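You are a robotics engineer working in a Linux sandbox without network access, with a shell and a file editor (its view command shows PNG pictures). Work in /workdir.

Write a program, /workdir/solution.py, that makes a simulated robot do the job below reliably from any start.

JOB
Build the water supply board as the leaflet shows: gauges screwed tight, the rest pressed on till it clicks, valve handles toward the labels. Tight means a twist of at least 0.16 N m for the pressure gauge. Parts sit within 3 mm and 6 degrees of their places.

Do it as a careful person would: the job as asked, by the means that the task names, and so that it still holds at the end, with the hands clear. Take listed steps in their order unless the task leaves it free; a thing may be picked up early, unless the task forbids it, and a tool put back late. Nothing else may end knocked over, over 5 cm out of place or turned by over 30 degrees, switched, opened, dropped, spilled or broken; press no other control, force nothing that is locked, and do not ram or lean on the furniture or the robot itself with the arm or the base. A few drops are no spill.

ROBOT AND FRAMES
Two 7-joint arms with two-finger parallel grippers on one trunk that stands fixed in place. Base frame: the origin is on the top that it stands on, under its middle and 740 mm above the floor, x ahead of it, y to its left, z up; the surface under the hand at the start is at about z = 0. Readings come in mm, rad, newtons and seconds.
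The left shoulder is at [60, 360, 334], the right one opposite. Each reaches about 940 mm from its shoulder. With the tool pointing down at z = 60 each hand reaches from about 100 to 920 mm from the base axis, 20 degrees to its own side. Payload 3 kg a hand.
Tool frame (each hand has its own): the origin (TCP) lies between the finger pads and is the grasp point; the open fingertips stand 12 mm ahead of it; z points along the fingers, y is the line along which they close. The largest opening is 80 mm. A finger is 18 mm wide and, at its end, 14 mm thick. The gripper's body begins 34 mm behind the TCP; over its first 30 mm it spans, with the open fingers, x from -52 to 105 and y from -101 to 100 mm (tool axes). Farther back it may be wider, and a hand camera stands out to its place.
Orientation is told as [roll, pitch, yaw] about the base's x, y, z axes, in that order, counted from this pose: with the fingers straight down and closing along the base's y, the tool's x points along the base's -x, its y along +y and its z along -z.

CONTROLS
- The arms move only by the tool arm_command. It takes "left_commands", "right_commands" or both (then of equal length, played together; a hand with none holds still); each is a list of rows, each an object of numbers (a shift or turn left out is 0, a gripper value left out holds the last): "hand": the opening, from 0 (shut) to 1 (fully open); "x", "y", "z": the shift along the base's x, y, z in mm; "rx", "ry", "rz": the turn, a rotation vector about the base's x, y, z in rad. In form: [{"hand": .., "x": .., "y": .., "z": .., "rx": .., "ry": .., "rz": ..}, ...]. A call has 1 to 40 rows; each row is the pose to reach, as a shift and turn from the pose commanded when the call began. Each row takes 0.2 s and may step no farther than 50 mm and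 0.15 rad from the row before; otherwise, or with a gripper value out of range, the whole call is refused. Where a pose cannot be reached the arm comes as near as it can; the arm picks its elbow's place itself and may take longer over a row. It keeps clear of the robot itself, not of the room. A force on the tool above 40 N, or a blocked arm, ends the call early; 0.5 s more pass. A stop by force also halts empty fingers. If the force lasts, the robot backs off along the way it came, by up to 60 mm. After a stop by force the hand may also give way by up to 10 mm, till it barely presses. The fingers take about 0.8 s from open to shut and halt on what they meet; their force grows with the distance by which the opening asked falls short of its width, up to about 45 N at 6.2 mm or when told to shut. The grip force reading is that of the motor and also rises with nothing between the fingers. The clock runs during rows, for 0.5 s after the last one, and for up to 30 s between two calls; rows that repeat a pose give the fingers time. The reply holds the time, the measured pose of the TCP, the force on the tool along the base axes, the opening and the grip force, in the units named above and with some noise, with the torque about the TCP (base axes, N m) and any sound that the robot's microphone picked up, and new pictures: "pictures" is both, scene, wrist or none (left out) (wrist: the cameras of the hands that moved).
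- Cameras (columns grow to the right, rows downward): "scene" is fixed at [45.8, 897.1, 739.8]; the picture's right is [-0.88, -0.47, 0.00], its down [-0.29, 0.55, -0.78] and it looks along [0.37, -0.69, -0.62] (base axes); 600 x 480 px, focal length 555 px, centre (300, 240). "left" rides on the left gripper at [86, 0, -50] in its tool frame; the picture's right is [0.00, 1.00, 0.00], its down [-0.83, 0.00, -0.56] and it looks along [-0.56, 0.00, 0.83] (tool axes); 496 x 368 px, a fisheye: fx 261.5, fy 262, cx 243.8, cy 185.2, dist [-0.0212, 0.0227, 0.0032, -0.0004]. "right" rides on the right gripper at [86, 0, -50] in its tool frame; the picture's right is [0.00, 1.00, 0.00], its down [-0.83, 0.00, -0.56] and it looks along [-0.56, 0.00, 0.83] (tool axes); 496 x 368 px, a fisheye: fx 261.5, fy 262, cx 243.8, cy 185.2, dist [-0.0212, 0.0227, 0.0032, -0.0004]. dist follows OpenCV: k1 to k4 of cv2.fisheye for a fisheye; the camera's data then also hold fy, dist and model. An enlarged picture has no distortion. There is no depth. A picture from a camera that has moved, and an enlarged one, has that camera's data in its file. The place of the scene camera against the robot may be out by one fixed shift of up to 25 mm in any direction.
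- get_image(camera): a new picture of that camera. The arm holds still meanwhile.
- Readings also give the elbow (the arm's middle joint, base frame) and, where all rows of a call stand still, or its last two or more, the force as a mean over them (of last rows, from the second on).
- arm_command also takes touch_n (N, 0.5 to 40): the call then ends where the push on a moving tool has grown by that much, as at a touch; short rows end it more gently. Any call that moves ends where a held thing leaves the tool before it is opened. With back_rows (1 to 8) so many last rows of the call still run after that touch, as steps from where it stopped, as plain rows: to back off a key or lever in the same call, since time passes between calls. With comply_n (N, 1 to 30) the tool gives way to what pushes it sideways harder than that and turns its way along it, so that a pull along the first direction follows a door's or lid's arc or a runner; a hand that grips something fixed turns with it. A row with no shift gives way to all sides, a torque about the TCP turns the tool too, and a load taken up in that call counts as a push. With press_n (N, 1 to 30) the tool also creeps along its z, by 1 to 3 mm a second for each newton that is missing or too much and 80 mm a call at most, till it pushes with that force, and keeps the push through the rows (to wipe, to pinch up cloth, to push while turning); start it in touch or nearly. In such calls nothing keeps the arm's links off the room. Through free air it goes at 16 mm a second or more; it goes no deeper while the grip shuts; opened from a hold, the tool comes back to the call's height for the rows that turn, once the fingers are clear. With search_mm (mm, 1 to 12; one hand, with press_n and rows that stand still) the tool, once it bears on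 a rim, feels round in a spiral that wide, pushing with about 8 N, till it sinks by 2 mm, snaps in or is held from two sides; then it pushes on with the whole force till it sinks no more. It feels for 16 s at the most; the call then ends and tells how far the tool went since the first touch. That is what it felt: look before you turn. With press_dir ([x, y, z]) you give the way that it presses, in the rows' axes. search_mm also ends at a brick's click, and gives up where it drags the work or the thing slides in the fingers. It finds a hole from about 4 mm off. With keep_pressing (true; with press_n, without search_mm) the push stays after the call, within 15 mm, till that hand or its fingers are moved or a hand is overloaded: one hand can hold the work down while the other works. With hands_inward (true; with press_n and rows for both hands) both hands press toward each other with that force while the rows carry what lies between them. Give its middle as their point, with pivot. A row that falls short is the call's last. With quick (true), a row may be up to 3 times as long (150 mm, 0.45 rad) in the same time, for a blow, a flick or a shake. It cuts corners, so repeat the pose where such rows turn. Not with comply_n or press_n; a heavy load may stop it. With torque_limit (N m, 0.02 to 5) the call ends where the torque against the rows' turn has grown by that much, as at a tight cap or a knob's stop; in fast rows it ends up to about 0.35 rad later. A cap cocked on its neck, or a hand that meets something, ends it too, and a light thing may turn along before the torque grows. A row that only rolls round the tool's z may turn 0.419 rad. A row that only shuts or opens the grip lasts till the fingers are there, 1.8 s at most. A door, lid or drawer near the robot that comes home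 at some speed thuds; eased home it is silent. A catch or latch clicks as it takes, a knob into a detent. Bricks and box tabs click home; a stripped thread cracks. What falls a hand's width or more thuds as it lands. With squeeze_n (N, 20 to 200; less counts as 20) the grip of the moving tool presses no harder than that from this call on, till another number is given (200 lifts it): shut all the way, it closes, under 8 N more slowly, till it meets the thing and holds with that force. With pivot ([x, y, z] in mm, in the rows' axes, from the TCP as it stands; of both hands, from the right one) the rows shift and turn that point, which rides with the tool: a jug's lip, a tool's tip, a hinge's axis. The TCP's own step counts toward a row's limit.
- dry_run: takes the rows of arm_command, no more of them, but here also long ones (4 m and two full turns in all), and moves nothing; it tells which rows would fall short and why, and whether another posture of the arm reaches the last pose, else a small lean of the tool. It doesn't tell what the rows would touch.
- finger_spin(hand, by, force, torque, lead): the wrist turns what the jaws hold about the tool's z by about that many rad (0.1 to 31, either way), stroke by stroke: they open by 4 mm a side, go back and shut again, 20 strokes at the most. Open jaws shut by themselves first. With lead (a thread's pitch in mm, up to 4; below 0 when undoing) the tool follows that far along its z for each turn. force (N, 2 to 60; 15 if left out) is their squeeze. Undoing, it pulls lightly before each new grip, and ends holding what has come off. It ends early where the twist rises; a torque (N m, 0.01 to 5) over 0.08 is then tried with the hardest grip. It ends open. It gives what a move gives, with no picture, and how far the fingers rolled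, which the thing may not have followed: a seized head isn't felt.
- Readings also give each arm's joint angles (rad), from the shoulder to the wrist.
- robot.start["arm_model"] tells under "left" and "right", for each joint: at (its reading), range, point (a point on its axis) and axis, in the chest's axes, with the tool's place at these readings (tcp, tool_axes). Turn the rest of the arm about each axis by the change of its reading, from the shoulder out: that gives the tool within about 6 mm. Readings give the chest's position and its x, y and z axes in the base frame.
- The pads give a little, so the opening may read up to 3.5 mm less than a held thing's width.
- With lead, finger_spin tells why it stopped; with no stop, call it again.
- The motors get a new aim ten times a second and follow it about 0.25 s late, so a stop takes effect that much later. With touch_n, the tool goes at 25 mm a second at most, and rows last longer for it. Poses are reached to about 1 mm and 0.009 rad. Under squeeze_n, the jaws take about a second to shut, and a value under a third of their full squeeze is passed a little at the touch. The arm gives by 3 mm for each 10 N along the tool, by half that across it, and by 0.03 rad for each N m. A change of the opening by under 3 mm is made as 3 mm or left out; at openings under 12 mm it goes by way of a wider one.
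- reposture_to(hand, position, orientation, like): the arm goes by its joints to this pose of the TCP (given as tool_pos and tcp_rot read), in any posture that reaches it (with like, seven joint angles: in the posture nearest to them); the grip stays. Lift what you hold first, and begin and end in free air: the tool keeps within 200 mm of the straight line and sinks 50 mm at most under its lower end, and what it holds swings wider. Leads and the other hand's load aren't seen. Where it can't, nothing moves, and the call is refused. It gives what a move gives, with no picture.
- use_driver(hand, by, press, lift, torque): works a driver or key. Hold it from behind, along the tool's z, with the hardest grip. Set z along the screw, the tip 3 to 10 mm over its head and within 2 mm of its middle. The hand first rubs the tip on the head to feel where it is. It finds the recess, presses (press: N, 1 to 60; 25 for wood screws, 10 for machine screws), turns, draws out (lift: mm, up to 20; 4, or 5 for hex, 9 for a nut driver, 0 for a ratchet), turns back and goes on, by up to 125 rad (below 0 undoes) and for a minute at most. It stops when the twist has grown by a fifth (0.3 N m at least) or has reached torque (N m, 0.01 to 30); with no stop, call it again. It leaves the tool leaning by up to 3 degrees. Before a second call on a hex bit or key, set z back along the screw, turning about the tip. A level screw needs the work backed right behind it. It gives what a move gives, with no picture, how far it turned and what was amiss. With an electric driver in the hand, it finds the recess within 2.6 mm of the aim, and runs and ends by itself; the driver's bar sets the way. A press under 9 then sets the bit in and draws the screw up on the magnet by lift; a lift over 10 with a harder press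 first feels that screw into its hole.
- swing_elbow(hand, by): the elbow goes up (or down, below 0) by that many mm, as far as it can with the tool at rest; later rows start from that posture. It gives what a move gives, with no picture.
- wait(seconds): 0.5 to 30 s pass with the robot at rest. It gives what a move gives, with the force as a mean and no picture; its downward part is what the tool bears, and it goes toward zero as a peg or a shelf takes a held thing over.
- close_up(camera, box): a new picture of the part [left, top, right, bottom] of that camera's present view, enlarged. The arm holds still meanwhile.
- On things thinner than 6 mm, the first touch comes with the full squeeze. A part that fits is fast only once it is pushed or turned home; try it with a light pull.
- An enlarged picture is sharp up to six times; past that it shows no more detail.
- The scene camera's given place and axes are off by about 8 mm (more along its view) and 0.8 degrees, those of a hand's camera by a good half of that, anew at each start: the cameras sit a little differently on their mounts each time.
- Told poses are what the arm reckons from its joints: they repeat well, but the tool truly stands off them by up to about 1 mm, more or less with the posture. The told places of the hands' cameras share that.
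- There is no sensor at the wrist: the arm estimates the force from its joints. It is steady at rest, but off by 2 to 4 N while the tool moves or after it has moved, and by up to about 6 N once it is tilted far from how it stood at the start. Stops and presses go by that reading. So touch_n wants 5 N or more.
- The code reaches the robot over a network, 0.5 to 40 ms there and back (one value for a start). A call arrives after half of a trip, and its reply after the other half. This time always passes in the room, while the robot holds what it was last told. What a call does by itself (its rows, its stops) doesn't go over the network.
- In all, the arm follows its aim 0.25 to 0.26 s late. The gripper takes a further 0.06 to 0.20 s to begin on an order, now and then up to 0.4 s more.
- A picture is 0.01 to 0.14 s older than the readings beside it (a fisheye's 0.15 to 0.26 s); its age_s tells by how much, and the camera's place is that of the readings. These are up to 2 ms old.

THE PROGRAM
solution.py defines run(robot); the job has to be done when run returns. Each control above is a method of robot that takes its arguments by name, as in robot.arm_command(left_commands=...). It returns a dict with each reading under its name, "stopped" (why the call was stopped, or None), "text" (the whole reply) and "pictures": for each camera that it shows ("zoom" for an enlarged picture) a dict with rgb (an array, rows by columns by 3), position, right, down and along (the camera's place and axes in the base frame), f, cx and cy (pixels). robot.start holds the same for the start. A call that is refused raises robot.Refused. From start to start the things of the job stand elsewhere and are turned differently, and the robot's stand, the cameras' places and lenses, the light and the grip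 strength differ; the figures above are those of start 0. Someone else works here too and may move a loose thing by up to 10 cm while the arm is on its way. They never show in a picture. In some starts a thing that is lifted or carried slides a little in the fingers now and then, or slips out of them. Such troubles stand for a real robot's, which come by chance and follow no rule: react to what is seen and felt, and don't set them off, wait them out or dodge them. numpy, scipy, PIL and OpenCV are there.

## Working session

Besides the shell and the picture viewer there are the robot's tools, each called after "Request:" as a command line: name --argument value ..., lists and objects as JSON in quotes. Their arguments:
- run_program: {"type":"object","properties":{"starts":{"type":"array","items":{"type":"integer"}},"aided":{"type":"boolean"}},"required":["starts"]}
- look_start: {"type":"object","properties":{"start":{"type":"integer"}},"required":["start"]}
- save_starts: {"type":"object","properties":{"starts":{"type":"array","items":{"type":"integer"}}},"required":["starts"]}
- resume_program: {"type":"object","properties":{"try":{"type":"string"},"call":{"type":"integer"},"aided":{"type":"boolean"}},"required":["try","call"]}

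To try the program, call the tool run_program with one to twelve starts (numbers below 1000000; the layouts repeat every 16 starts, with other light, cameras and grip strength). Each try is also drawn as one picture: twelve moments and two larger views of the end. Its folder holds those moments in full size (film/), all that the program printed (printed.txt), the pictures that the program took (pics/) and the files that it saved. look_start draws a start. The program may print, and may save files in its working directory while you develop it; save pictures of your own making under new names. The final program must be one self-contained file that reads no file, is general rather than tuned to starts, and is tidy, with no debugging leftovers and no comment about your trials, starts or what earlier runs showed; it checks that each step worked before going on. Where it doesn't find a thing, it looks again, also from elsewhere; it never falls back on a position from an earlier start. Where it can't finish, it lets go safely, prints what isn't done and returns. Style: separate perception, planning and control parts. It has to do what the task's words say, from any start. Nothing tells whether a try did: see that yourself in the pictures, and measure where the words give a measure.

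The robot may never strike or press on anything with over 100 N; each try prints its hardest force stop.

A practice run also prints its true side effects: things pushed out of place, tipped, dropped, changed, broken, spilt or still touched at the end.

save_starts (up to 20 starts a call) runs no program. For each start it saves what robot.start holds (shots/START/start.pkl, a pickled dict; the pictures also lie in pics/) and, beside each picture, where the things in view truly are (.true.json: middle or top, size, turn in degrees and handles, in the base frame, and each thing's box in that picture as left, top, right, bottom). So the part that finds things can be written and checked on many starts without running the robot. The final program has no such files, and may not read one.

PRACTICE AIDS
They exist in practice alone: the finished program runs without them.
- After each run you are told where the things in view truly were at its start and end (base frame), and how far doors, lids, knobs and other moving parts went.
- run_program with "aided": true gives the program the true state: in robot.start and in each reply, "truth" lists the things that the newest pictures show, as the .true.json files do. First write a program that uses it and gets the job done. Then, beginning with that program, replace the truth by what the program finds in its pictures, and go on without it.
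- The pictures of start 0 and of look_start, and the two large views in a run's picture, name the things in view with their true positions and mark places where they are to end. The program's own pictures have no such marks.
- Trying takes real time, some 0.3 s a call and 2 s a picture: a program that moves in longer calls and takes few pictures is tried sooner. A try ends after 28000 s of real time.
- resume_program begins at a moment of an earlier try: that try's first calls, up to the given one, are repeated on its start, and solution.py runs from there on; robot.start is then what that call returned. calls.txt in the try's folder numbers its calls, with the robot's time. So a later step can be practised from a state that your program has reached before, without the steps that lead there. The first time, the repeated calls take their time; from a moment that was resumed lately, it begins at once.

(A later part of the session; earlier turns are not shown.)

```bash
cd /workdir; ls; ls my | head -80; wc -l src/* solution.py; cmp solution.py my/solution_v12.py && echo same; for f in src/*; do cmp $f my/src_v12/$(basename $f); done
```

```text
__pycache__
dev
log.txt
my
pics
runs
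shots
solution.py
src
start0
R.pkl
R2.pkl
Ra.pkl
Rb.pkl
a.txt
b.txt
board0.pkl
board1.pkl
board10.pkl
board11.pkl
board12.pkl
board13.pkl
board14.pkl
board15.pkl
board2.pkl
board3.pkl
board4.pkl
board5.pkl
board6.pkl
board7.pkl
board8.pkl
board9.pkl
brd.png
c1.png
cal.pkl
cal16.pkl
cal2.py
calls.pkl
ga.txt
gb.txt
hard.pkl
held_030_start0.pkl
held_030_start12.pkl
held_030_start8.pkl
inv0.pkl
inv1.pkl
inv10.pkl
inv11.pkl
inv12.pkl
inv13.pkl
inv14.pkl
inv15.pkl
inv2.pkl
inv3.pkl
inv4.pkl
inv5.pkl
inv6.pkl
inv7.pkl
inv8.pkl
inv9.pkl
leaf.png
m0.png
m1.png
m2.png
m3.png
new_plan.py
nogrip.txt
o.png
o1.png
p14.txt
r1a.txt
r1b.txt
ra.pkl
rb.pkl
s0.png
sheet.png
solution_v12.py
src_v1
src_v10
src_v11
src_v12
src_v2
src_v3
src_v4
src_v5
src_v6
src_v7
src_v8
src_v9
t.py
    14 src/00_head.py
   185 src/10_geometry.py
   235 src/20_models.py
    87 src/25_kinematics.py
   259 src/30_vision.py
   379 src/35_perception.py
   686 src/40_planning.py
   259 src/50_control.py
   596 src/60_job.py
  2635 solution.py
  5335 total
same
src/40_planning.py my/src_v12/40_planning.py differ: byte 21150, line 430
```

```bash
cd /workdir; cat src/40_planning.py
```

```text
# ======================================================================================================
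# Planning
# ======================================================================================================

class Bench:
    """What is known of the workplace."""

    def __init__(self, board):
        self.board = board
        self.pegboard = NOTHING
        self.loose = []
        self.fitted = {}

    def seat(self, place):
        return self.board @ shift(ROW_X[place.row], 0, CLIP_FLOOR) @ place.seat

    def missing(self, kind):
        """How many parts of a kind are still needed and not yet found."""
        needed = sum(place.kind is kind and place not in self.fitted for place in PLACES)
        return max(0, needed - sum(part.kind is kind for part in self.loose))

    def furniture(self):
        return (LEAFLET + NEXT_BENCH).moved(self.board)

    def fixtures(self):
        return self.furniture() + TRUNK

    def things(self, but=()):
        """All that lies on the bench."""
        parts = [part for part in [*self.fitted.values(), *self.loose] if part not in but]
        return sum((part.body for part in parts), (BOARD_BASE + BOARD_LABELS).moved(self.board) + self.pegboard)

    def obstacles(self, but=()):
        return self.things(but) + self.furniture() + BENCH_TOP.moved(self.board)

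    def to_edge(self, points):
        """How far each point is inside the bench's edge."""
        flat = carry(inverse(self.board), points)[..., :2]
        return np.minimum(flat - BENCH_LOW, BENCH_HIGH - flat).min(-1)

    def hazard(self, points):
        """How likely a part that falls from each point is to tumble off the bench, from 0 to about 1."""
        return np.exp(-self.to_edge(points).clip(-30) / (points[..., 2].clip(30) ** 1.5 / 11))

    def finished(self):
        """The parts as they will stand on the finished board."""
        return sum((place.kind.body.moved(self.seat(place)) for place in PLACES), NOTHING)

    def grid(self, pitch, border):
        """Points spread over the bench top."""
        xs, ys = (np.linspace(low + border, high - border, int(round((high - low - 2 * border) / pitch)) + 1)
                  for low, high in zip(BENCH_LOW, BENCH_HIGH))
        return carry(self.board, np.array([(x, y, 0) for y in ys for x in xs]))


JOINT_WEIGHT = np.array([1.2, 1.2, 0.8, 0.8, 0.5, 0.5, 0.3])
HOME = np.array([0.0, -0.45, 0.0, 2.2, 0.0, 1.35, 0.0])
PARKED = np.array([0.45, -0.3, -1.3, 1.9, 0.0, 1.44, 0.0])
ROOM_LOW, ROOM_HIGH = np.array([-330, -880, 0]), np.array([950, 880, 1150])
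MARGIN = 12
# What an arm carries counts as one more of its links.
LOAD = BALL_LINKS.max() + 1


def joint_distance(a, b):
    return np.linalg.norm((a - b) * JOINT_WEIGHT, axis=-1)


def binding(joints):
    """How near a posture is to those that the robot shuns: the forearm on its side, with the wrist straight or the
    elbow folded."""
    straight, folded = ramp(np.abs(joints[..., 5]), 0.7, 0.4), ramp(joints[..., 3], 2.7, 2.86)
    return ramp(np.abs(np.sin(joints[..., 4])), 0.65, 0.85) * np.maximum(straight, folded)


def locking(joints):
    """How near a posture is to the one in which the shoulder can't give way: upright, with the upper arm twisted."""
    lean = np.maximum(2 * joints[..., 1], -joints[..., 1])
    return ramp(np.hypot(lean, np.cos(joints[..., 2])), 0.98, 0.6)


def strain(joints):
    """How awkward a posture is: joints near their ends, or the elbow and the forearm twisted."""
    twisted = 0.25 * joints[..., 2] ** 2 + 0.1 * joints[..., 4] ** 2
    return (0.15 / (to_end(joints) + 0.02)).sum(-1) + twisted + binding(joints)


@dataclass
class Way:
    """Poses for the tool to go straight through, and the posture in which the arm starts on them."""
    poses: list
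    posture: np.ndarray
    cost: float


class Space:
    """The room of one arm while the other rests. In transit all of the arm stays above the floor height."""

    def __init__(self, hand, bench, obstacles, other_joints=PARKED, floor=68):
        self.hand, self.bench, self.floor = hand, bench, floor
        solids = (obstacles + MAST + FEET[OTHER[hand]]).solids
        self.tall = Body(s for s in solids if s.corners[:, 2].max() > floor)
        self.low = Body(s for s in solids if floor / 2 < s.corners[:, 2].max() <= floor)
        self.other = ball_centres(OTHER[hand], other_joints)
        self.load, self.middle = np.zeros((0, 3)), None

    def beside(self, other_joints):
        space = copy.copy(self)
        space.other = ball_centres(OTHER[self.hand], other_joints)
        return space

    def carrying(self, kind, grasp):
        space = copy.copy(self)
        space.load, space.middle = (carry(inverse(grasp.local), points) for points in (kind.samples, kind.middle))
        return space

    def room(self, joints, in_transit=True):
        """For each posture, the least distance from the arm to anything; at work, the hand doesn't count."""
        centres = np.concatenate([ball_centres(self.hand, joints), carry(tool_pose(self.hand, joints), self.load)], 1)
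        radii, links = np.r_[BALL_RADII, [10] * len(self.load)], np.r_[BALL_LINKS, [LOAD] * len(self.load)]
        chosen = links <= (LOAD if in_transit else 7)
        centres, radii, links = centres[:, chosen], radii[chosen], links[chosen]
        gaps = np.minimum((centres - ROOM_LOW).min(-1), (ROOM_HIGH - centres).min(-1))
        floor = self.floor - MARGIN if in_transit else self.floor / 2 - MARGIN
        gaps[:, links > 2] = np.minimum(gaps, centres[..., 2] - floor)[:, links > 2]
        for mine, body in ((links > 0, self.tall), (links > 4, FEET[self.hand]),
                           (links > 7, COLUMNS) if in_transit else (links > 2, self.low)):
            gaps[:, mine] = np.minimum(gaps[:, mine], body.distance(centres[:, mine], 120))
        for mine, theirs, their_radii in ((links > 6, centres[:, links <= 3], radii[links <= 3]),
                                          (links == LOAD, centres[:, links <= 6], radii[links <= 6]),
                                          (links > 2, self.other[None], BALL_RADII)):
            apart = np.linalg.norm(centres[:, mine, None] - theirs[:, None], axis=-1) - their_radii
            gaps[:, mine] = np.minimum(gaps[:, mine], apart.min(-1))
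        return (gaps - radii).min(1)

    def load_at(self, joints):
        return carry(tool_pose(self.hand, joints), self.middle)

    def lowered(self, joints, ends, along, chance):
        """The postures, changed to hold the load low between the ends, and more or less toward the bench's middle."""
        start, goal = self.load_at(ends)
        targets = start + along * (goal - start)
        targets += chance.uniform(0, 0.6, along.shape) ** 2 * (self.bench.board[:3, 3] - targets)
        targets += chance.normal(0, 50, targets.shape)
        targets[:, 2] = self.floor + 25 + chance.exponential(60, len(targets))
        for _ in range(5):
            at = self.load_at(joints)
            slope = np.stack([self.load_at(joints + 0.01 * step) - at for step in np.eye(7)], -1) / 0.01
            joints = joints + np.einsum('nij,nj->ni', np.linalg.pinv(slope), targets - at).clip(-0.3, 0.3)
        return joints

    def step_costs(self, nodes):
        """The cost of the step between each two postures: its length, and what a slip on the way would risk."""
        costs = joint_distance(nodes[:, None], nodes) + 0.2
        if self.middle is not None:
            line = self.load_at(np.linspace(nodes[:, None], nodes, 7))
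            hazards = self.bench.hazard((line[1:] + line[:-1]) / 2)
            lengths = np.linalg.norm(np.diff(line, axis=0), axis=-1) + 10 * costs
            costs += (hazards * lengths).sum(0) / 15
        return costs

    def reach(self, poses, near, from_transit=True):
        """The best way for the tool to go straight through the poses, or None."""
        options = postures(self.hand, poses[0])
        if len(options):
            options = options[self.room(options, from_transit) > (MARGIN if from_transit else MARGIN / 2)]
        if not len(options):
            return None
        latest, cost = options, strain(options)
        for T in poses[1:]:
            further = postures(self.hand, T, 144)
            if not len(further):
                return None
            steps = joint_distance(latest[:, None], further)
            latest = further[steps.argmin(1)]
            blocked = (steps.min(1) > 0.8) | (self.room(latest, in_transit=False) < MARGIN / 2)
            cost = cost + strain(latest) / len(poses) + 100 * blocked
        cost = np.where(cost < 10, cost + 3 * locking(latest) + joint_distance(options, near), np.inf)
        return Way(poses, options[cost.argmin()], cost.min()) if cost.min() < np.inf else None

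    def route(self, start, goal, chance, direct=True):
        """Postures to pass through, the goal last, or None."""
        ends = np.array([start, goal])
        tight = self.room(ends) - 2

        def free(a, b):
            steps = np.linspace(a, b, int(joint_distance(a, b) / 0.03) + 3)
            margin = (tight + 40 * joint_distance(steps[:, None], ends)).min(1).clip(None, MARGIN)
            return (self.room(steps) > margin).all()

        if direct and self.middle is None and free(start, goal):
            return [goal]
        for scatter in (0.15, 0.3, 0.45, 0.6):
            along, homeward = chance.uniform(-0.3, 1.3, (250, 1)).clip(0, 1), chance.uniform(0, 1, (250, 1))
            vias = start + along * (goal - start)
            vias += homeward * (HOME - vias) * (0.5, 1, 1, 1, 1, 1, 0) + chance.normal(0, scatter, vias.shape)
            if self.middle is not None:
                low = np.arange(250) % 5 > 0
                vias[low] = self.lowered(vias[low], ends, along[low], chance)
            vias = vias.clip(JOINT_LOW + 0.15, JOINT_HIGH - 0.15)
            vias = vias[(self.room(vias) > 2 * MARGIN) & (binding(vias) < 0.7)]
            nodes = np.concatenate([ends, vias[:45 if self.middle is None else 80]])
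            costs = self.step_costs(nodes)
            costs[0, 1] *= direct
            way = shortest_way(nodes, costs, free)
            if way:
                return way
        return None


def shortest_way(nodes, costs, free):
    """The nodes that lead most cheaply from the first to the second, in steps that are free; or None."""
    checked = set()
    for _ in range(200):
        before = dijkstra(costs, indices=0, return_predecessors=True)[1]
        if before[1] < 0:
            break
        way = [1]
        while way[0]:
            way.insert(0, before[way[0]])
        for a, b in zip(way, way[1:]):
            if (a, b) not in checked and not free(nodes[a], nodes[b]):
                costs[a, b] = costs[b, a] = 0
                break
            checked.add((a, b))
        else:
            return list(nodes[way[1:]])
    return None


def plan_look(space, near, points, distance, blockers, earlier=(), azimuths=range(0, 360, 30), elevations=(56, 72)):
    """A posture from which the hand's camera sees the points, from another side than the earlier eyes did."""
    target, options = points.mean(0), []
    for azimuth, elevation in itertools.product(azimuths, elevations):
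        level = carry(turn(UP, azimuth * DEG), EX)
        outward = level * np.cos(elevation * DEG) + UP * np.sin(elevation * DEG)
        eye = target + distance * outward
        if eye[0] < 70:
            continue
        apart = min([angle_between(outward, other - target) for other in earlier], default=np.pi)
        fault = 12 * blockers.blocks(eye, points).mean() + 8 * ramp(apart, 55 * DEG, 10 * DEG)
        for roll in (0, 50, -50):
            camera = pose(eye, axes_from(-outward, np.cross(level, UP))) @ turn(UP, roll * DEG)
            options.append((fault + abs(roll) / 100, camera @ inverse(CAMERA_MOUNT)))
    best = (np.inf, None)
    for fault, T in sorted(options, key=lambda option: option[0]):
        way = space.reach([T], near) if fault + 1 < best[0] else None
        if way and fault + way.cost < best[0]:
            best = (fault + way.cost, way.posture)
    return best[1]


@dataclass(eq=False)
class Grasp:
    """The tool's pose in a part's frame, the point that the fingers shut on and the width that they find there.

    The fingers come down turned by the skew, and as a rule turn the part straight as they shut.
    """
    local: np.ndarray
    point: tuple
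    width: float
    upright: bool = False
    merit: float = 0.0
    spare: float = 12.0
    skew: float = 0.0

    @property
    def opening(self):
        return self.width + self.spare + 24 * abs(self.skew)

    def tool(self, part):
        T = part.pose @ self.local
        if not self.skew:
            return T
        pivot = carry(part.pose, self.point)
        return pose(pivot) @ turn(UP, self.skew) @ pose(-pivot) @ T


@lru_cache(maxsize=None)
def hand_skin(opening):
    """Points on the fingers, and on the rest of the hand."""
    solids = hand_body(opening).solids
    return Body(solids[:4]).skin(6), Body(solids[4:]).skin(14)


def clearance(poses, points, obstacles, reach):
    """For each pose, the least distance from the points to the obstacles; below zero it is only rough."""
    room = obstacles.distance(carry(poses, points[::11]), reach).min(1)
    room[room > 0] = obstacles.distance(carry(poses[room > 0], points), reach).min(1)
    return room


def hand_room(poses, opening, obstacles):
    """For each tool pose, the least distance to the obstacles from the fingers and from the rest of the hand."""
    rooms = [clearance(poses.reshape(-1, 4, 4), points, obstacles, 15) for points in hand_skin(round(opening))]
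    return np.reshape(rooms, (2, *poses.shape[:-2]))


def upright_grasps(kind):
    """The grasps from above by which a part can be fitted.

    Those are best that show the camera a valve's handle. On a header the hand may lean, to give the arm room.
    """
    point, width = kind.upright
    yaws, leans = (range(-165, 181, 15), [0]) if kind in FITTINGS else ((0, 180), (0, 20, -20))
    return [Grasp(pose(point) @ turn(EY, lean * DEG) @ turn(UP, (yaw + 180) * DEG) @ FINGERS_DOWN, point, width, True,
                  10.0 - abs(lean) / 7 - (0 if kind.is_round else abs(yaw) / 90)) for yaw in yaws for lean in leans]


@lru_cache(maxsize=64)
def side_grasps(kind, up):
    """All other grasps that come down steeply enough on a part, in whose frame the vertical is up.

    For a header those are far the best by which it can be set upright.
    """
    angles = np.arange(0, 360, 7.5) * DEG
    rays = np.stack([np.cos(angles), np.sin(angles), 0 * angles], 1)
    across = [(np.cross(UP, ray), ray * np.sin(lean) + UP * np.cos(lean))
              for ray in rays[::2] for lean in angles[:25:2]]
    along = [(UP, ray) for ray in rays]
    grasps = []
    for holds, ways in ((kind.grips, across), (kind.pinches, along)):
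        ways = [(closing, outward) for closing, outward in ways
                if outward @ up > np.cos(50 * DEG) and abs(closing @ up) < np.sin(33 * DEG)]
< truncated lines 327-403 >
...n take over a part so held, best first.

    Fingers that close across the giver's are best: between them the two pairs of pads set the part straight.
    """
    if not grasps:
        return []
    poses = inverse(held.local) @ np.array([grasp.local for grasp in grasps])
    giver = hand_body(held.width) + Body(hand_body(held.width + 12).solids[:4])
    fingers, rest = np.min([hand_room(shift(z=-away) @ poses @ shift(z=-back), opening, giver)
                            for opening, back, away in ((grasps[0].width, 0, 0), (grasps[0].width, 0, -20),
                                                        (grasps[0].opening, 0, 0), (grasps[0].opening, 20, 0))], 0)
    merits = (np.minimum(fingers, 4) + 0.2 * np.minimum(rest, 15) - 5 * np.abs(poses[:, 1, 1])
              + [grasp.merit for grasp in grasps])
    return [grasps[k] for k in np.argsort(-merits, kind='stable') if fingers[k] > margin and rest[k] > 3 * margin]


ENTRIES = np.array([height * UP for height in (15, 40, 65)]
                   + [carry(turn(UP, bearing * DEG), offset) for offset in ((90, 0, 40), (90, 0, 65), (170, 0, 45))
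                      for bearing in range(0, 360, 45)])


def plan_way_down(space, T, opening, obstacles, near=HOME):
    """A clear way down to a tool pose, or None. It starts low and well inside the bench's edge, where the arm can
    swing with the space's load."""
    over = above(T)
    if not space.reach([over, T], near, from_transit=False):
        return None
    faults = np.linalg.norm(ENTRIES, axis=1) / 2000
    if space.middle is not None:
        faults += space.bench.hazard(carry(over, space.middle) + ENTRIES)
    for offset in ENTRIES[np.argsort(faults)]:
        line = np.array([pose(share * offset) @ over for share in np.linspace(1, 0.15, 7)])
        load_room = obstacles.distance(carry(line, space.load)).min(1, initial=np.inf)
        room = np.r_[hand_room(line, opening, obstacles), [load_room]]
        needed = 3 + np.linspace(1, 0, 7) * np.hypot(*offset[:2]) / 40
        way = (room > needed).all() and space.reach([line[0], over, T], near)
        if way:
            return way
    return None


def plan_seatings(bench, space, grasp, place, near=HOME):
    """Ways to bring a held part down on its place."""
    obstacles = bench.obstacles([bench.fitted.get(place)]) + KEEP_OFF
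    space = space.carrying(place.kind, grasp)
    for yaw in range(0, 360, 30) if place.kind.is_round else (0,):
        T = bench.seat(place) @ turn(UP, yaw * DEG) @ grasp.local
        has_room = hand_room(T, grasp.opening, obstacles).min() > 1.5
        way = has_room and plan_way_down(space, T, grasp.opening, obstacles, near)
        if way:
            yield way


def seating_grasps(bench, place):
    """For each hand, the upright grasps with which it reaches a place most at ease.

    A fitting, which can be passed on, is left to the other hand if that is far more at ease.
    """
    grasps, costs = upright_grasps(place.kind), {}
    for hand in HANDS:
        space = Space(hand, bench, bench.obstacles())
        costs[hand] = np.array([min((way.cost for way in plan_seatings(bench, space, grasp, place)), default=np.inf)
                                for grasp in (grasps[:1] if place.kind.is_round else grasps)])
    limit = np.min(list(costs.values())) + 3 if place.kind in FITTINGS else np.inf
    return {hand: list(itertools.compress(grasps, itertools.cycle(own < min(own.min() + 1.6, limit))))
            for hand, own in costs.items()}


@dataclass
class Pick:
    hand: str
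    part: Part
    grasp: Grasp
    way: Way

    def resembles(self, other):
        move, rotation = difference(self.way.poses[-1], other.way.poses[-1])
        return self.hand == other.hand and np.linalg.norm(move) < 12 and np.linalg.norm(rotation) < 20 * DEG


def plan_picks(bench, part, obstacles, finals=None):
    """Ways to pick up a part, best first.

    With finals, the grasps by which each hand can fit it, only those that are one of them or lead to one.
    """
    def attitude(hand, grasp):
        return hand, grasp.point, grasp.upright, *grasp.tool(part)[:3, :2].round(3).flat

    def serves(hand, grasp):
        if attitude(hand, grasp) in out_of_reach:
            return False
        if finals is None:
            return True
        if grasp.upright:
            return any(np.allclose(grasp.local, final.local) for final in finals[hand])
        alike = (hand, *grasp.local[2].round(1), np.linalg.norm(grasp.local[:2, 3]).round(1))
        if alike not in passable:
            passable[alike] = part.kind in FITTINGS and bool(taking_grasps(finals[OTHER[hand]], grasp))
        return passable[alike]

    spaces = {hand: Space(hand, bench, obstacles) for hand in HANDS if from_arm(hand, part.centre) < 930}
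    obstacles, passable, out_of_reach = obstacles + KEEP_OFF, {}, set()
    nearby = obstacles.near(part.centre, 330)
    for grasps in candidate_grasps(part, nearby):
        useful = free_grasps(part, nearby, grasps, lambda grasp: any(serves(hand, grasp) for hand in spaces))
        for grasp in itertools.islice(useful, 150):
            ways = {hand: plan_way_down(spaces[hand].carrying(part.kind, grasp), grasp.tool(part), grasp.opening,
                                        obstacles) for hand in spaces if serves(hand, grasp)}
            out_of_reach.update(attitude(hand, grasp) for hand, way in ways.items() if not way)
            for hand in sorted(filter(ways.get, ways), key=lambda hand: ways[hand].cost):
                yield Pick(hand, part, grasp, ways[hand])


def from_arm(hand, points):
    return np.linalg.norm((points - arm_base(hand)[:3, 3])[..., :2], axis=-1)


def nearer_hand(point):
    return 'left' if point[1] > 0 else 'right'


@dataclass
class Push:
    """A level stroke of one fingertip against a part, from the end of a way down."""
    hand: str
    opening: float
    way: Way
    stroke: np.ndarray


def random_strokes(part, opening, chance, count=3000):
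    """Tool poses with the lower fingertip beside a part, the directions from there to points in it, and how far
    these lines pass from its middle."""
    ahead = unit(chance.normal(size=(count, 3)) * (1, 1, 0))
    aims = 0.7 * (chance.choice(part.body.skin(5), count) - part.centre)
    tips = part.centre + aims - ahead * chance.uniform(15, 50, (count, 1))
    tips[:, 2] = part.body.corners()[:, 2].min() + 8 + chance.exponential(6, count)
    leans = Rotation.from_rotvec(chance.normal(0, 0.45, (count, 3)) * (1, 1, 0))
    yaws = Rotation.from_rotvec(chance.uniform(-np.pi, np.pi, (count, 1)) * UP)
    tools = [pose(tip, axes) @ FINGERS_DOWN for tip, axes in zip(tips, (leans * yaws).as_matrix())]
    starts = [T @ shift(0, np.copysign(opening / 2 + 7, T[2, 1]), 4 - FINGERTIP) for T in tools]
    return np.array(starts), ahead, np.abs(np.cross(aims, ahead)[:, 2])


def rated_strokes(bench, part, opening, chance):
    """Strokes for which the hand and the part have room, as (merit, start, stroke). Those are best that drive the
    part toward more room or turn it, and that don't send it toward the bench's edge."""
    def free_for(flags):
        return marks[np.cumprod(flags, 1).sum(1) - 1]

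    body, marks = part.body, np.arange(0, 81, 5)
    nearby = (bench.obstacles([part]) + KEEP_OFF).near(part.centre, 330 + part.kind.radius)
    walls = (bench.things([part]) + bench.fixtures()).near(part.centre, 200 + part.kind.radius)
    starts, ahead, levers = random_strokes(part, opening, chance)
    chosen = np.flatnonzero(hand_room(starts, opening, nearby + body).min(0) > 2.5)[:120]
    if not len(chosen):
        return []
    starts, ahead, levers = starts[chosen], ahead[chosen], levers[chosen]
    lines = np.array([[pose(mark * way) @ start for mark in marks] for start, way in zip(starts, ahead)])
    gaps = walls.distance(body.skin(8) + 3 * UP + (lines - starts[:, None])[:, :, None, :3, 3], 5).min(-1)
    idle = free_for(hand_room(lines, opening, body)[0] > -1.5)
    drive = np.minimum(free_for(hand_room(lines, opening, nearby).min(0) > 2) - idle,
                       free_for(gaps > gaps[:, :1].clip(None, 2) - 1)).clip(0, 45)
    share = 1 / (1 + (2 * levers / part.kind.radius) ** 2)
    turning = (drive * (1 - share) / (levers + 1)).clip(0, 1)
    room = walls.distance(part.centre + 25 * UP + (share * drive)[:, None] * ahead, 150)
    merits = (room + 15 * turning + 0.2 * drive - 10 * starts[:, 2, 2]
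              - 60 * ramp(bench.to_edge(part.centre + 200 * ahead), 60, -60))
    return [(merits[k], starts[k], (idle[k] + drive[k]) * ahead[k]) for k in np.flatnonzero(drive > 10)]


def plan_pushes(bench, part, chance):
    """Ways to shift a part that can't be gripped as it lies, best first."""
    obstacles = bench.obstacles() + KEEP_OFF
    strokes = [(*entry, opening) for opening in (0, 40, 80) for entry in rated_strokes(bench, part, opening, chance)]
    spaces = [Space(hand, bench, bench.obstacles()) for hand in HANDS]
    for _, start, stroke, opening in sorted(strokes, key=lambda entry: -entry[0]):
        if hand_room(np.array([above(start, height) for height in range(5, 50, 8)]), opening, obstacles).min() > 2:
            ways = {space.hand: plan_way_down(space, start, opening, obstacles) for space in spaces}
            for hand in sorted(filter(ways.get, ways), key=lambda hand: ways[hand].cost):
                yield Push(hand, opening, ways[hand], stroke)


@lru_cache(maxsize=256)
def gets_shut_in(bench, part):
    """Whether a loose fitting would be in the way of the finished board, or hard to reach beside it."""
    finished = bench.finished()
    gap = finished.distance(carry(part.pose, part.kind.samples), 200).min()
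    if part.kind not in FITTINGS or gap > 150:
        return False
    obstacles = bench.obstacles(bench.loose) + (finished + bench.furniture()).grown(6)
    return gap < 10 or not any(plan_picks(bench, part, obstacles))


@dataclass
class Meeting:
    giving: Way
    taking: Way
    grasp: Grasp


STAND_OFF = shift(z=-70)
BACKWARD = np.linspace(np.eye(4), STAND_OFF, 4)


def plan_meetings(bench, giver, kind, held, finals, near):
    """Ways for the hands to meet over the bench, so that the other takes a part upright; best first."""
    taker, obstacles = OTHER[giver], bench.obstacles()
    spots = bench.grid(90, 130)
    over_board = BOARD_BASE.moved(bench.board).distance(spots) < 40
    faults = np.abs(spots - (380, 0, 0)) @ (1 / 250, 1 / 300, 0) + 1.2 * over_board
    faults += 10 * (bench.fixtures().distance(spots, 150) < 130)
    options, grasps = [], taking_grasps(finals, held) or taking_grasps(finals, held, 0.8)
    for (rank, grasp), k, yaw, tip, height in itertools.product(
            enumerate(grasps[:4]), np.argsort(faults)[:8], (0, 30, -30, 60, -60), (0, 25, -25), (120, 160, 240)):
        spot = spots[k] + height * UP
        fault = faults[k] + 0.6 * rank + abs(yaw) / 90 + abs(tip) / 60 + 10 * bench.hazard(spot)
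        options.append((fault, grasp, pose(spot) @ turn(UP, yaw * DEG) @ turn(EX, tip * DEG)))
    options.sort(key=lambda option: option[0])
    spaces = {hand: Space(hand, bench, obstacles) for hand in HANDS}
    spaces[giver] = spaces[giver].carrying(kind, held)
    for batch in range(0, len(options), 60):
        found = []
        for fault, grasp, spot in options[batch:batch + 60]:
            a, b = held.local[:3, 2], grasp.local[:3, 2]
            between = pose(grasp.local[:3, 3], axes_from(a + b + 0.01 * held.local[:3, 0], a - b))
            T = spot @ pose(axes=axes_from(-UP, -SIDE[giver] * EY)) @ inverse(between)
            giving = (all(hand_room(T @ each.local @ BACKWARD, each.opening, obstacles).min() > MARGIN
                          for each in (held, grasp))
                      and spaces[giver].reach([T @ held.local, T @ held.local @ STAND_OFF], near))
            taking = giving and spaces[taker].beside(giving.posture).reach(
                [T @ grasp.local @ STAND_OFF, T @ grasp.local], HOME)
            if taking:
                found.append((fault + giving.cost + taking.cost, Meeting(giving, taking, grasp)))
        yield from (meeting for _, meeting in sorted(found, key=lambda entry: entry[0])[:3])


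def resting_poses(kind, grasp):
    """Poses over the origin in which to let go of a held part: standing or lying, whichever leaves the tool the
    more upright, and else leaning more and more toward how it hangs from the upright tool."""
    outward = -grasp.local[:3, 2]
    rests = kind.rests
    if kind.is_round:
        rests = [rest @ turn(UP, heading(rest[2]) - heading(outward)) for rest in rests
                 if not 0.2 < abs(rest[2, 2]) < 0.9]
    rest = max(rests, key=lambda rest: rest[2, :3] @ outward)
    lean = carry(rest, outward)
    for share in (0, 0.2, 0.4, 1):
        attitude = turn(unit(np.cross(lean, UP)), share * angle_between(lean, UP)) @ rest
        T = attitude @ pose(-kind.middle)
        T = shift(z=-carry(T, kind.body.corners())[:, 2].min()) @ T
        if hand_room(T @ grasp.local, grasp.opening, BENCH_TOP)[1] > 4:
            yield T


def plan_put_downs(bench, space, kind, grasp, rest, start, finals):
    """Ways to lay a held part so on a free spot of the bench: those first from where it can go to its place."""
    spots, obstacles = bench.grid(45, 110), bench.obstacles() + KEEP_OFF
    around = bench.things() + bench.finished() + bench.fixtures()
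    room = around.distance(spots + 12 * UP, 110)
    cramped = ramp((bench.furniture() + MAST).distance(spots + 12 * UP, 200), 170, 0)
    space = space.carrying(kind, grasp)
    pickers = [hand for hand in HANDS if finals[hand if rest[2, 2] > 0.7 else OTHER[hand]]] or HANDS
    farthest = np.maximum(from_arm(space.hand, spots), np.min([from_arm(hand, spots) for hand in pickers], 0))
    awkward = ramp(COLUMNS.distance(spots, 300), 260, 60) + 4 * ramp(farthest, 730, 900)
    hazard = bench.hazard(spots + 100 * UP)
    faults = np.linalg.norm(spots - start, axis=1) / 20 + 80 * (cramped + awkward) + 300 * hazard
    spare = []
    for gap, spot in itertools.product((15, 5), spots[np.argsort(faults - room)]):
        ways = []
        for yaw in range(0, 360, 30):
            T = pose(spot) @ turn(UP, yaw * DEG) @ rest
            tool, samples = T @ grasp.local, carry(T, kind.samples)
            if (around.distance(samples).min() > gap and bench.to_edge(samples).min() > 50
                    and hand_room(tool, grasp.opening, obstacles)[1] > 4):
                ways.append(plan_way_down(space, tool, grasp.opening, obstacles))
        for way in sorted(filter(None, ways), key=lambda way: way.cost)[:2]:
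            laid = Part(kind, way.poses[-1] @ inverse(grasp.local))
            picks = plan_picks(bench, laid, bench.obstacles() + bench.finished(), finals)
            if len(spare) > 11 or (any(picks) and not gets_shut_in(bench, laid)):
                yield way
            else:
                spare.append(way)
    yield from spare
```

```bash
cd /workdir; sed -n 1,330p src/60_job.py
```

```text
# ======================================================================================================
# The job
# ======================================================================================================

class Crew:
    """The two arms at the bench: one works while the other keeps out of the way."""

    def __init__(self, robot):
        self.rig = Rig(robot)
        self.arms, self.bench = self.rig.arms, None

    def space(self, arm):
        other = self.arms[OTHER[arm.hand]]
        if self.bench is None:
            return Space(arm.hand, None, NOTHING, other.joints, floor=360)
        obstacles = self.bench.obstacles() + (other.part.body if other.load else NOTHING)
        space = Space(arm.hand, self.bench, obstacles, other.joints)
        return space.carrying(arm.load, arm.grasp) if arm.load else space

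    def travel(self, arm, posture):
        return arm.travel(self.space(arm), posture)

    def park(self, arm):
        while joint_distance(arm.joints, PARKED) > 0.2 and not self.travel(arm, PARKED):
            if not arm.step_back():
                raise Setback(f'the {arm.hand} arm found no way to its rest')
        arm.trail.clear()

    def rest(self):
        for arm in self.arms.values():
            self.park(arm)

    def use(self, hand):
        self.park(self.arms[OTHER[hand]])
        return self.arms[hand]

    def can_start(self, arm, way):
        """Brings an arm to the start of a way. Returns whether it is there and can follow the way."""
        return self.travel(arm, way.posture) and arm.can_follow(way.poses[1:])

    def come_down(self, arm, ways):
        """Brings an arm over the end of the first way that it can follow. Returns that end, or None."""
        for way in itertools.islice(ways, 6):
            if self.can_start(arm, way):
                arm.way = way
                arm.move(way.poses[1])
                return way.poses[2]
        return None


class Scout:
    """Looks about, and keeps what is known of the bench up to date."""

    def __init__(self, crew):
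        self.crew, self.pitches = crew, itertools.cycle((210, 210, 170))

    @property
    def bench(self):
        return self.crew.bench

    def scenery(self):
        return self.bench.furniture() if self.bench else NOTHING

    def aim(self, arm, points, distance, earlier=(), blockers=NOTHING, **limits):
        """Brings the arm's camera to where it sees the points. Returns whether it could."""
        other = self.crew.arms[OTHER[arm.hand]]
        blockers += self.scenery() + TRUNK + arm_body(other.hand, other.joints)
        posture = plan_look(self.crew.space(arm), arm.joints, points, distance, blockers,
                            [view.eye for view in earlier], **limits)
        arm.open(80)
        return posture is not None and self.crew.travel(arm, posture)

    def get_bearings(self):
        """Finds the board, and learns from its labels how the cameras really sit."""
        for arm in self.crew.arms.values():
            arm.rise_to(max(430, arm.pose[2, 3]))
        for hand, (x, y) in itertools.product(HANDS, ((330, 0), (400, 200), (400, -200))):
            arm = self.crew.use(hand)
            if not self.aim(arm, np.array([(x, y, 0.0)]), 530, elevations=(72, 86)):
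                continue
            board = find_board(arm.picture())
            if board is None:
                continue
            self.crew.bench = Bench(board)
            views = [view for hand in HANDS for view in self.view_labels(self.crew.use(hand))]
            self.bench.board, scores = calibrate(board, views)
            if np.median(scores) > 0.6:
                return
            self.crew.bench = None
        raise Setback('the board was not found')

    def view_labels(self, arm):
        side, views = SIDE[arm.hand], []
        for y, distance, azimuth in ((0, 400, 180), (110, 210, 180), (-100, 210, 180), (-100, 210, 270),
                                     (0, 400, 270), (110, 210, 90), (0, 380, 90), (0, 210, 30)):
            centre = carry(self.bench.board, (-40, side * y, BOARD_TOP))
            if self.aim(arm, centre[None], distance, azimuths=[side * azimuth + k for k in (0, -20, 20)]):
                views.append(arm.close_up(centre, 0.68 * distance))
        return views

    def search(self, near=None):
        """Looks for the parts that are missing: near a point first, then all over the bench."""
        for around in ([] if near is None else [near]) + [None]:
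            if any(map(self.bench.missing, KINDS_OF_PART)):
                self.survey(around)

    def survey(self, around):
        """Looks over the bench, or over all near a point, square by square and from two sides."""
        bench, pitch = self.bench, next(self.pitches)
        centres = [centre + BOARD_TOP * UP for centre in bench.grid(pitch, pitch / 2)
                   if around is None or np.abs(centre - around)[:2].max() < 250]
        tiles = [Tile(centre, pitch / 2, bench.fixtures()) for centre in centres]
        for hand in HANDS:
            for tile in sorted(tiles, key=lambda tile: -SIDE[hand] * tile.centre[1]):
                for _ in range(3 if SIDE[hand] * tile.centre[1] > -60 else 0):
                    if tile.is_seen() or not self.aim(self.crew.use(hand), tile.unseen(), 2 * pitch, tile.views,
                                                      elevations=(62, 78)):
                        break
                    arm = self.crew.arms[hand]
                    sight = arm.sight(self.scenery())
                    for other in tiles:
                        if other is tile or other.gains_by(sight):
                            other.add(arm.close_up(other.centre, other.half + 60, self.scenery()))
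        self.interpret([tile for tile in tiles if tile.views], around is None)

    def interpret(self, tiles, is_whole):
        """Brings the list of loose parts up to date from the tiles of a survey."""
        if not tiles:
            return
        bench = self.bench
        bench.loose = [part for part in bench.loose
                       if not (part.kind in FITTINGS and any(tile.holds(part.centre) for tile in tiles))]
        views = [view for tile in tiles for view in tile.views]
        centres = np.array([tile.centre for tile in tiles])
        middle = (centres.min(0) + centres.max(0)) / 2
        overview = Patch(middle, np.abs(centres - middle).max() + 200, 5, views, bench.things()).merge()
        if is_whole:
            found = find_pegboard(overview, views, BOARD_BASE.moved(bench.board) + bench.furniture())
            bench.pegboard = NOTHING if found is None else PEGBOARD.moved(found)
        headers = filter(bench.missing, HEADERS.values())
        bench.loose += find_parts(overview, views, bench.things(), bench.fixtures(), headers)
        for tile in tiles:
            bench.loose += tile.parts(views, bench.things(), FITTINGS)

    def examine(self, part, hand):
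        """Looks at a loose part and its neighbours from close by. Returns the part as it is now known."""
        bench, kind = self.bench, part.kind
        tile = Tile(part.centre, kind.radius + 45, bench.fixtures())
        standing = sum((other.body for other in bench.fitted.values()), NOTHING)
        for hand, distance in itertools.product((hand, OTHER[hand]), (210, 210, 310)):
            if len(tile.views) < 2:
                arm = self.crew.use(hand)
                if self.aim(arm, carry(part.pose, kind.samples), distance + kind.radius, tile.views, standing):
                    tile.add(arm.close_up(tile.centre, tile.half + 45, self.scenery()))
        if not tile.views:
            return part
        kinds = FITTINGS if kind in FITTINGS else [kind]
        bench.loose = [other for other in bench.loose if not (other.kind in kinds and tile.holds(other.centre))]
        found = tile.parts(tile.views, bench.things(), kinds)
        bench.loose += found
        alike = [other for other in found if other.kind is kind]
        if not alike:
            raise Setback(f'the {kind.name} is no longer where it was', part.centre)
        return min(alike, key=lambda other: np.linalg.norm(other.centre - part.centre))

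    def recheck(self, arm, part):
        """Takes a last look at a loose part from just over it."""
        view = arm.close_up(part.centre, part.kind.radius + 15, self.scenery())
        T, score = fit_pose(part.kind.body, part.pose, [view], self.bench.things([part]),
                            (3, 3, 0.3, 0.001, 0.001, 0.1), (4, 3, 2, 1.2))
        if score < 0.25:
            raise Setback(f'the {part.kind.name} has moved', part.centre)
        part.pose = T

    def check_grip(self, arm, *helpers):
        """Sees how the part really lies in a hand. Returns that hand's view of it, and whether that is sure."""
        part = arm.part
        views = [each.close_up(part.centre, part.kind.radius + 25) for each in (arm, *helpers)]
        T, score = fit_held(part, arm.pose, views, self.bench.things())
        if score > SURE_HOLD:
            arm.grasp = replace(arm.grasp, local=inverse(T) @ arm.pose)
        return views[0], score > SURE_HOLD

    def sight_seat(self, arm, place):
        """The pose that the held part is to get, as the hand's camera sees it from just over the place."""
        view, is_sure = self.check_grip(arm)
        if not is_sure:
            raise Setback(f'the {place.kind.name} sits badly in the {arm.hand} hand')
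        seat = find_seat(self.bench, place, view, arm.part.body)
        return seat @ turn(UP, heading((inverse(seat) @ arm.part.pose)[:3, 0])) if place.kind.is_round else seat

    def inspect(self, arm, place):
        """The pose of a place as the hand's camera sees it, and that of the part on it or None."""
        part = self.bench.fitted[place]
        view = arm.close_up(part.centre, part.kind.radius + 25)
        seat = find_seat(self.bench, place, view)
        return seat, find_seated(part.kind, seat, view, self.bench.things([part]))

    def review(self, places):
        """Looks at the board from well above it. Returns those of the places on which it misses the part."""
        doubtful = set(places)
        for hand, azimuth in itertools.product(HANDS, (180, 120)):
            if doubtful:
                arm, azimuths = self.crew.use(hand), [SIDE[hand] * azimuth + k for k in (0, -20, 20)]
                if self.aim(arm, self.bench.finished().centres, 450, azimuths=azimuths, elevations=(66, 78)):
                    doubtful = {place for place in doubtful if self.inspect(arm, place)[1] is None}
        return doubtful


class Handler:
    """Picks parts up, passes them from hand to hand and puts them down."""

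    def __init__(self, crew, scout):
        self.crew, self.scout, self.bench, self.tried = crew, scout, crew.bench, []

    def picks(self, part, finals=None):
        """Ways to pick a part up: those first that haven't been tried."""
        spare = []
        for pick in plan_picks(self.bench, part, self.bench.obstacles([part]), finals):
            times = sum(map(pick.resembles, self.tried))
            if times == 0:
                yield pick
            elif times == 1:
                spare.append(pick)
        yield from spare

    def fetch(self, place):
        """Gets a part for the place into a hand, held so that it can be fitted. Returns that arm."""
        finals = seating_grasps(self.bench, place)
        for _ in range(5):
            part = self.scout.examine(*self.choose(place.kind, finals))
            arm = self.pick_up(self.picks(part, finals))
            if arm:
                return arm if arm.grasp.upright else self.hand_over(arm, finals[OTHER[arm.hand]])
            self.make_room(part)
        raise Setback(f'no {place.kind.name} could be gripped')

    def choose(self, kind, finals):
        """The part to take next, and the hand to look at it with. Those near the board go while there is room."""
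        finished = self.bench.finished()

        def rank(part):
            failures = sum(np.linalg.norm(pick.part.centre - part.centre) < 25 for pick in self.tried)
            return failures, finished.distance(part.centre, 2000)

        parts = sorted((part for part in self.bench.loose if part.kind is kind), key=rank)
        if not parts:
            raise Setback(f'no {kind.name} was found')
        for part in parts:
            for pick in self.picks(part, finals):
                return part, pick.hand
        part = next(filter(self.first_to_move, parts), parts[0])
        return part, nearer_hand(part.centre)

    def pick_up(self, picks):
        """Lifts a part in the first of these ways that an arm can follow. Returns that arm, or None."""
        for pick in itertools.islice(picks, 6):
            self.tried.append(pick)
            arm, part = self.crew.use(pick.hand), pick.part
            arm.open(pick.grasp.opening)
            if self.crew.come_down(arm, [pick.way]) is not None:
                self.scout.recheck(arm, part)
                arm.move(above(pick.grasp.tool(part), 38))
                arm.take(part, pick.grasp)
                self.bench.loose.remove(part)
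                arm.leave()
                if pick.grasp.skew:
                    self.scout.check_grip(arm)
                return arm
        return None

    def hand_over(self, giver, finals):
        """Passes the part to the other hand, which takes it from above. Returns that arm."""
        crew, taker = self.crew, self.crew.arms[OTHER[giver.hand]]
        taker.open(upright_grasps(giver.load)[0].opening)
        meetings = plan_meetings(self.bench, giver.hand, giver.load, giver.grasp, finals, giver.joints)
        for meeting in itertools.islice(meetings, 8):
            if crew.can_start(giver, meeting.giving) and crew.can_start(taker, meeting.taking):
                break
            crew.park(taker)
        else:
            raise Setback('the hands found no way to meet')
        grasp, stand_off = meeting.grasp, taker.pose
        try:
            taker.move(taker.pose @ shift(z=20))
            _, is_sure = self.scout.check_grip(giver, taker)
            if not (is_sure and taking_grasps([grasp], giver.grasp, 0.3)):
                raise Setback(f'the {giver.load.name} has shifted too far to be passed on')
            taker.move(giver.part.pose @ grasp.local @ shift(z=-38))
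            taker.take(giver.part, grasp)
        except Setback:
            taker.move(taker.pose @ shift(z=-min(40.0, taker.short_of(stand_off))), stand_off)
            raise
        try:
            giver.open(giver.grasp.opening)
        finally:
            giver.command(giver.rows([giver.pose @ STAND_OFF], 20))
        crew.park(giver)
        return taker

    def put_down(self, arm):
        """Lays the held part on a free spot from where it can be taken well."""
        bench, kind = self.bench, arm.load
        self.crew.use(arm.hand)
        self.scout.check_grip(arm)
        place = min((place for place in PLACES if place.kind is kind), key=lambda place: place in bench.fitted)
        finals = seating_grasps(bench, place)
        for rest in resting_poses(kind, arm.grasp):
            ways = plan_put_downs(bench, self.crew.space(arm), kind, arm.grasp, rest, arm.pose[:3, 3], finals)
            T = self.crew.come_down(arm, ways)
            if T is not None:
                break
        else:
            raise Setback(f'there was no room to put the {kind.name} down')
        if arm.feel(shift(z=-8) @ T) > 13:
            arm.feel(shift(z=-8) @ T, 12)
        bench.loose.append(arm.part)
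        arm.open(arm.grasp.opening)
        arm.leave()

    def first_to_move(self, part):
        """The part itself if it can be gripped; else the nearest neighbour that can, unless that is no use."""
        if not any(plan_picks(self.bench, part, self.bench.obstacles(self.bench.loose))):
            return None
        near = [other for other in self.bench.loose if other.body.distance(part.centre, 200) < 130]
        near.sort(key=lambda other: np.linalg.norm(other.centre - part.centre))
        return next((other for other in near if any(self.picks(other))), None)
```

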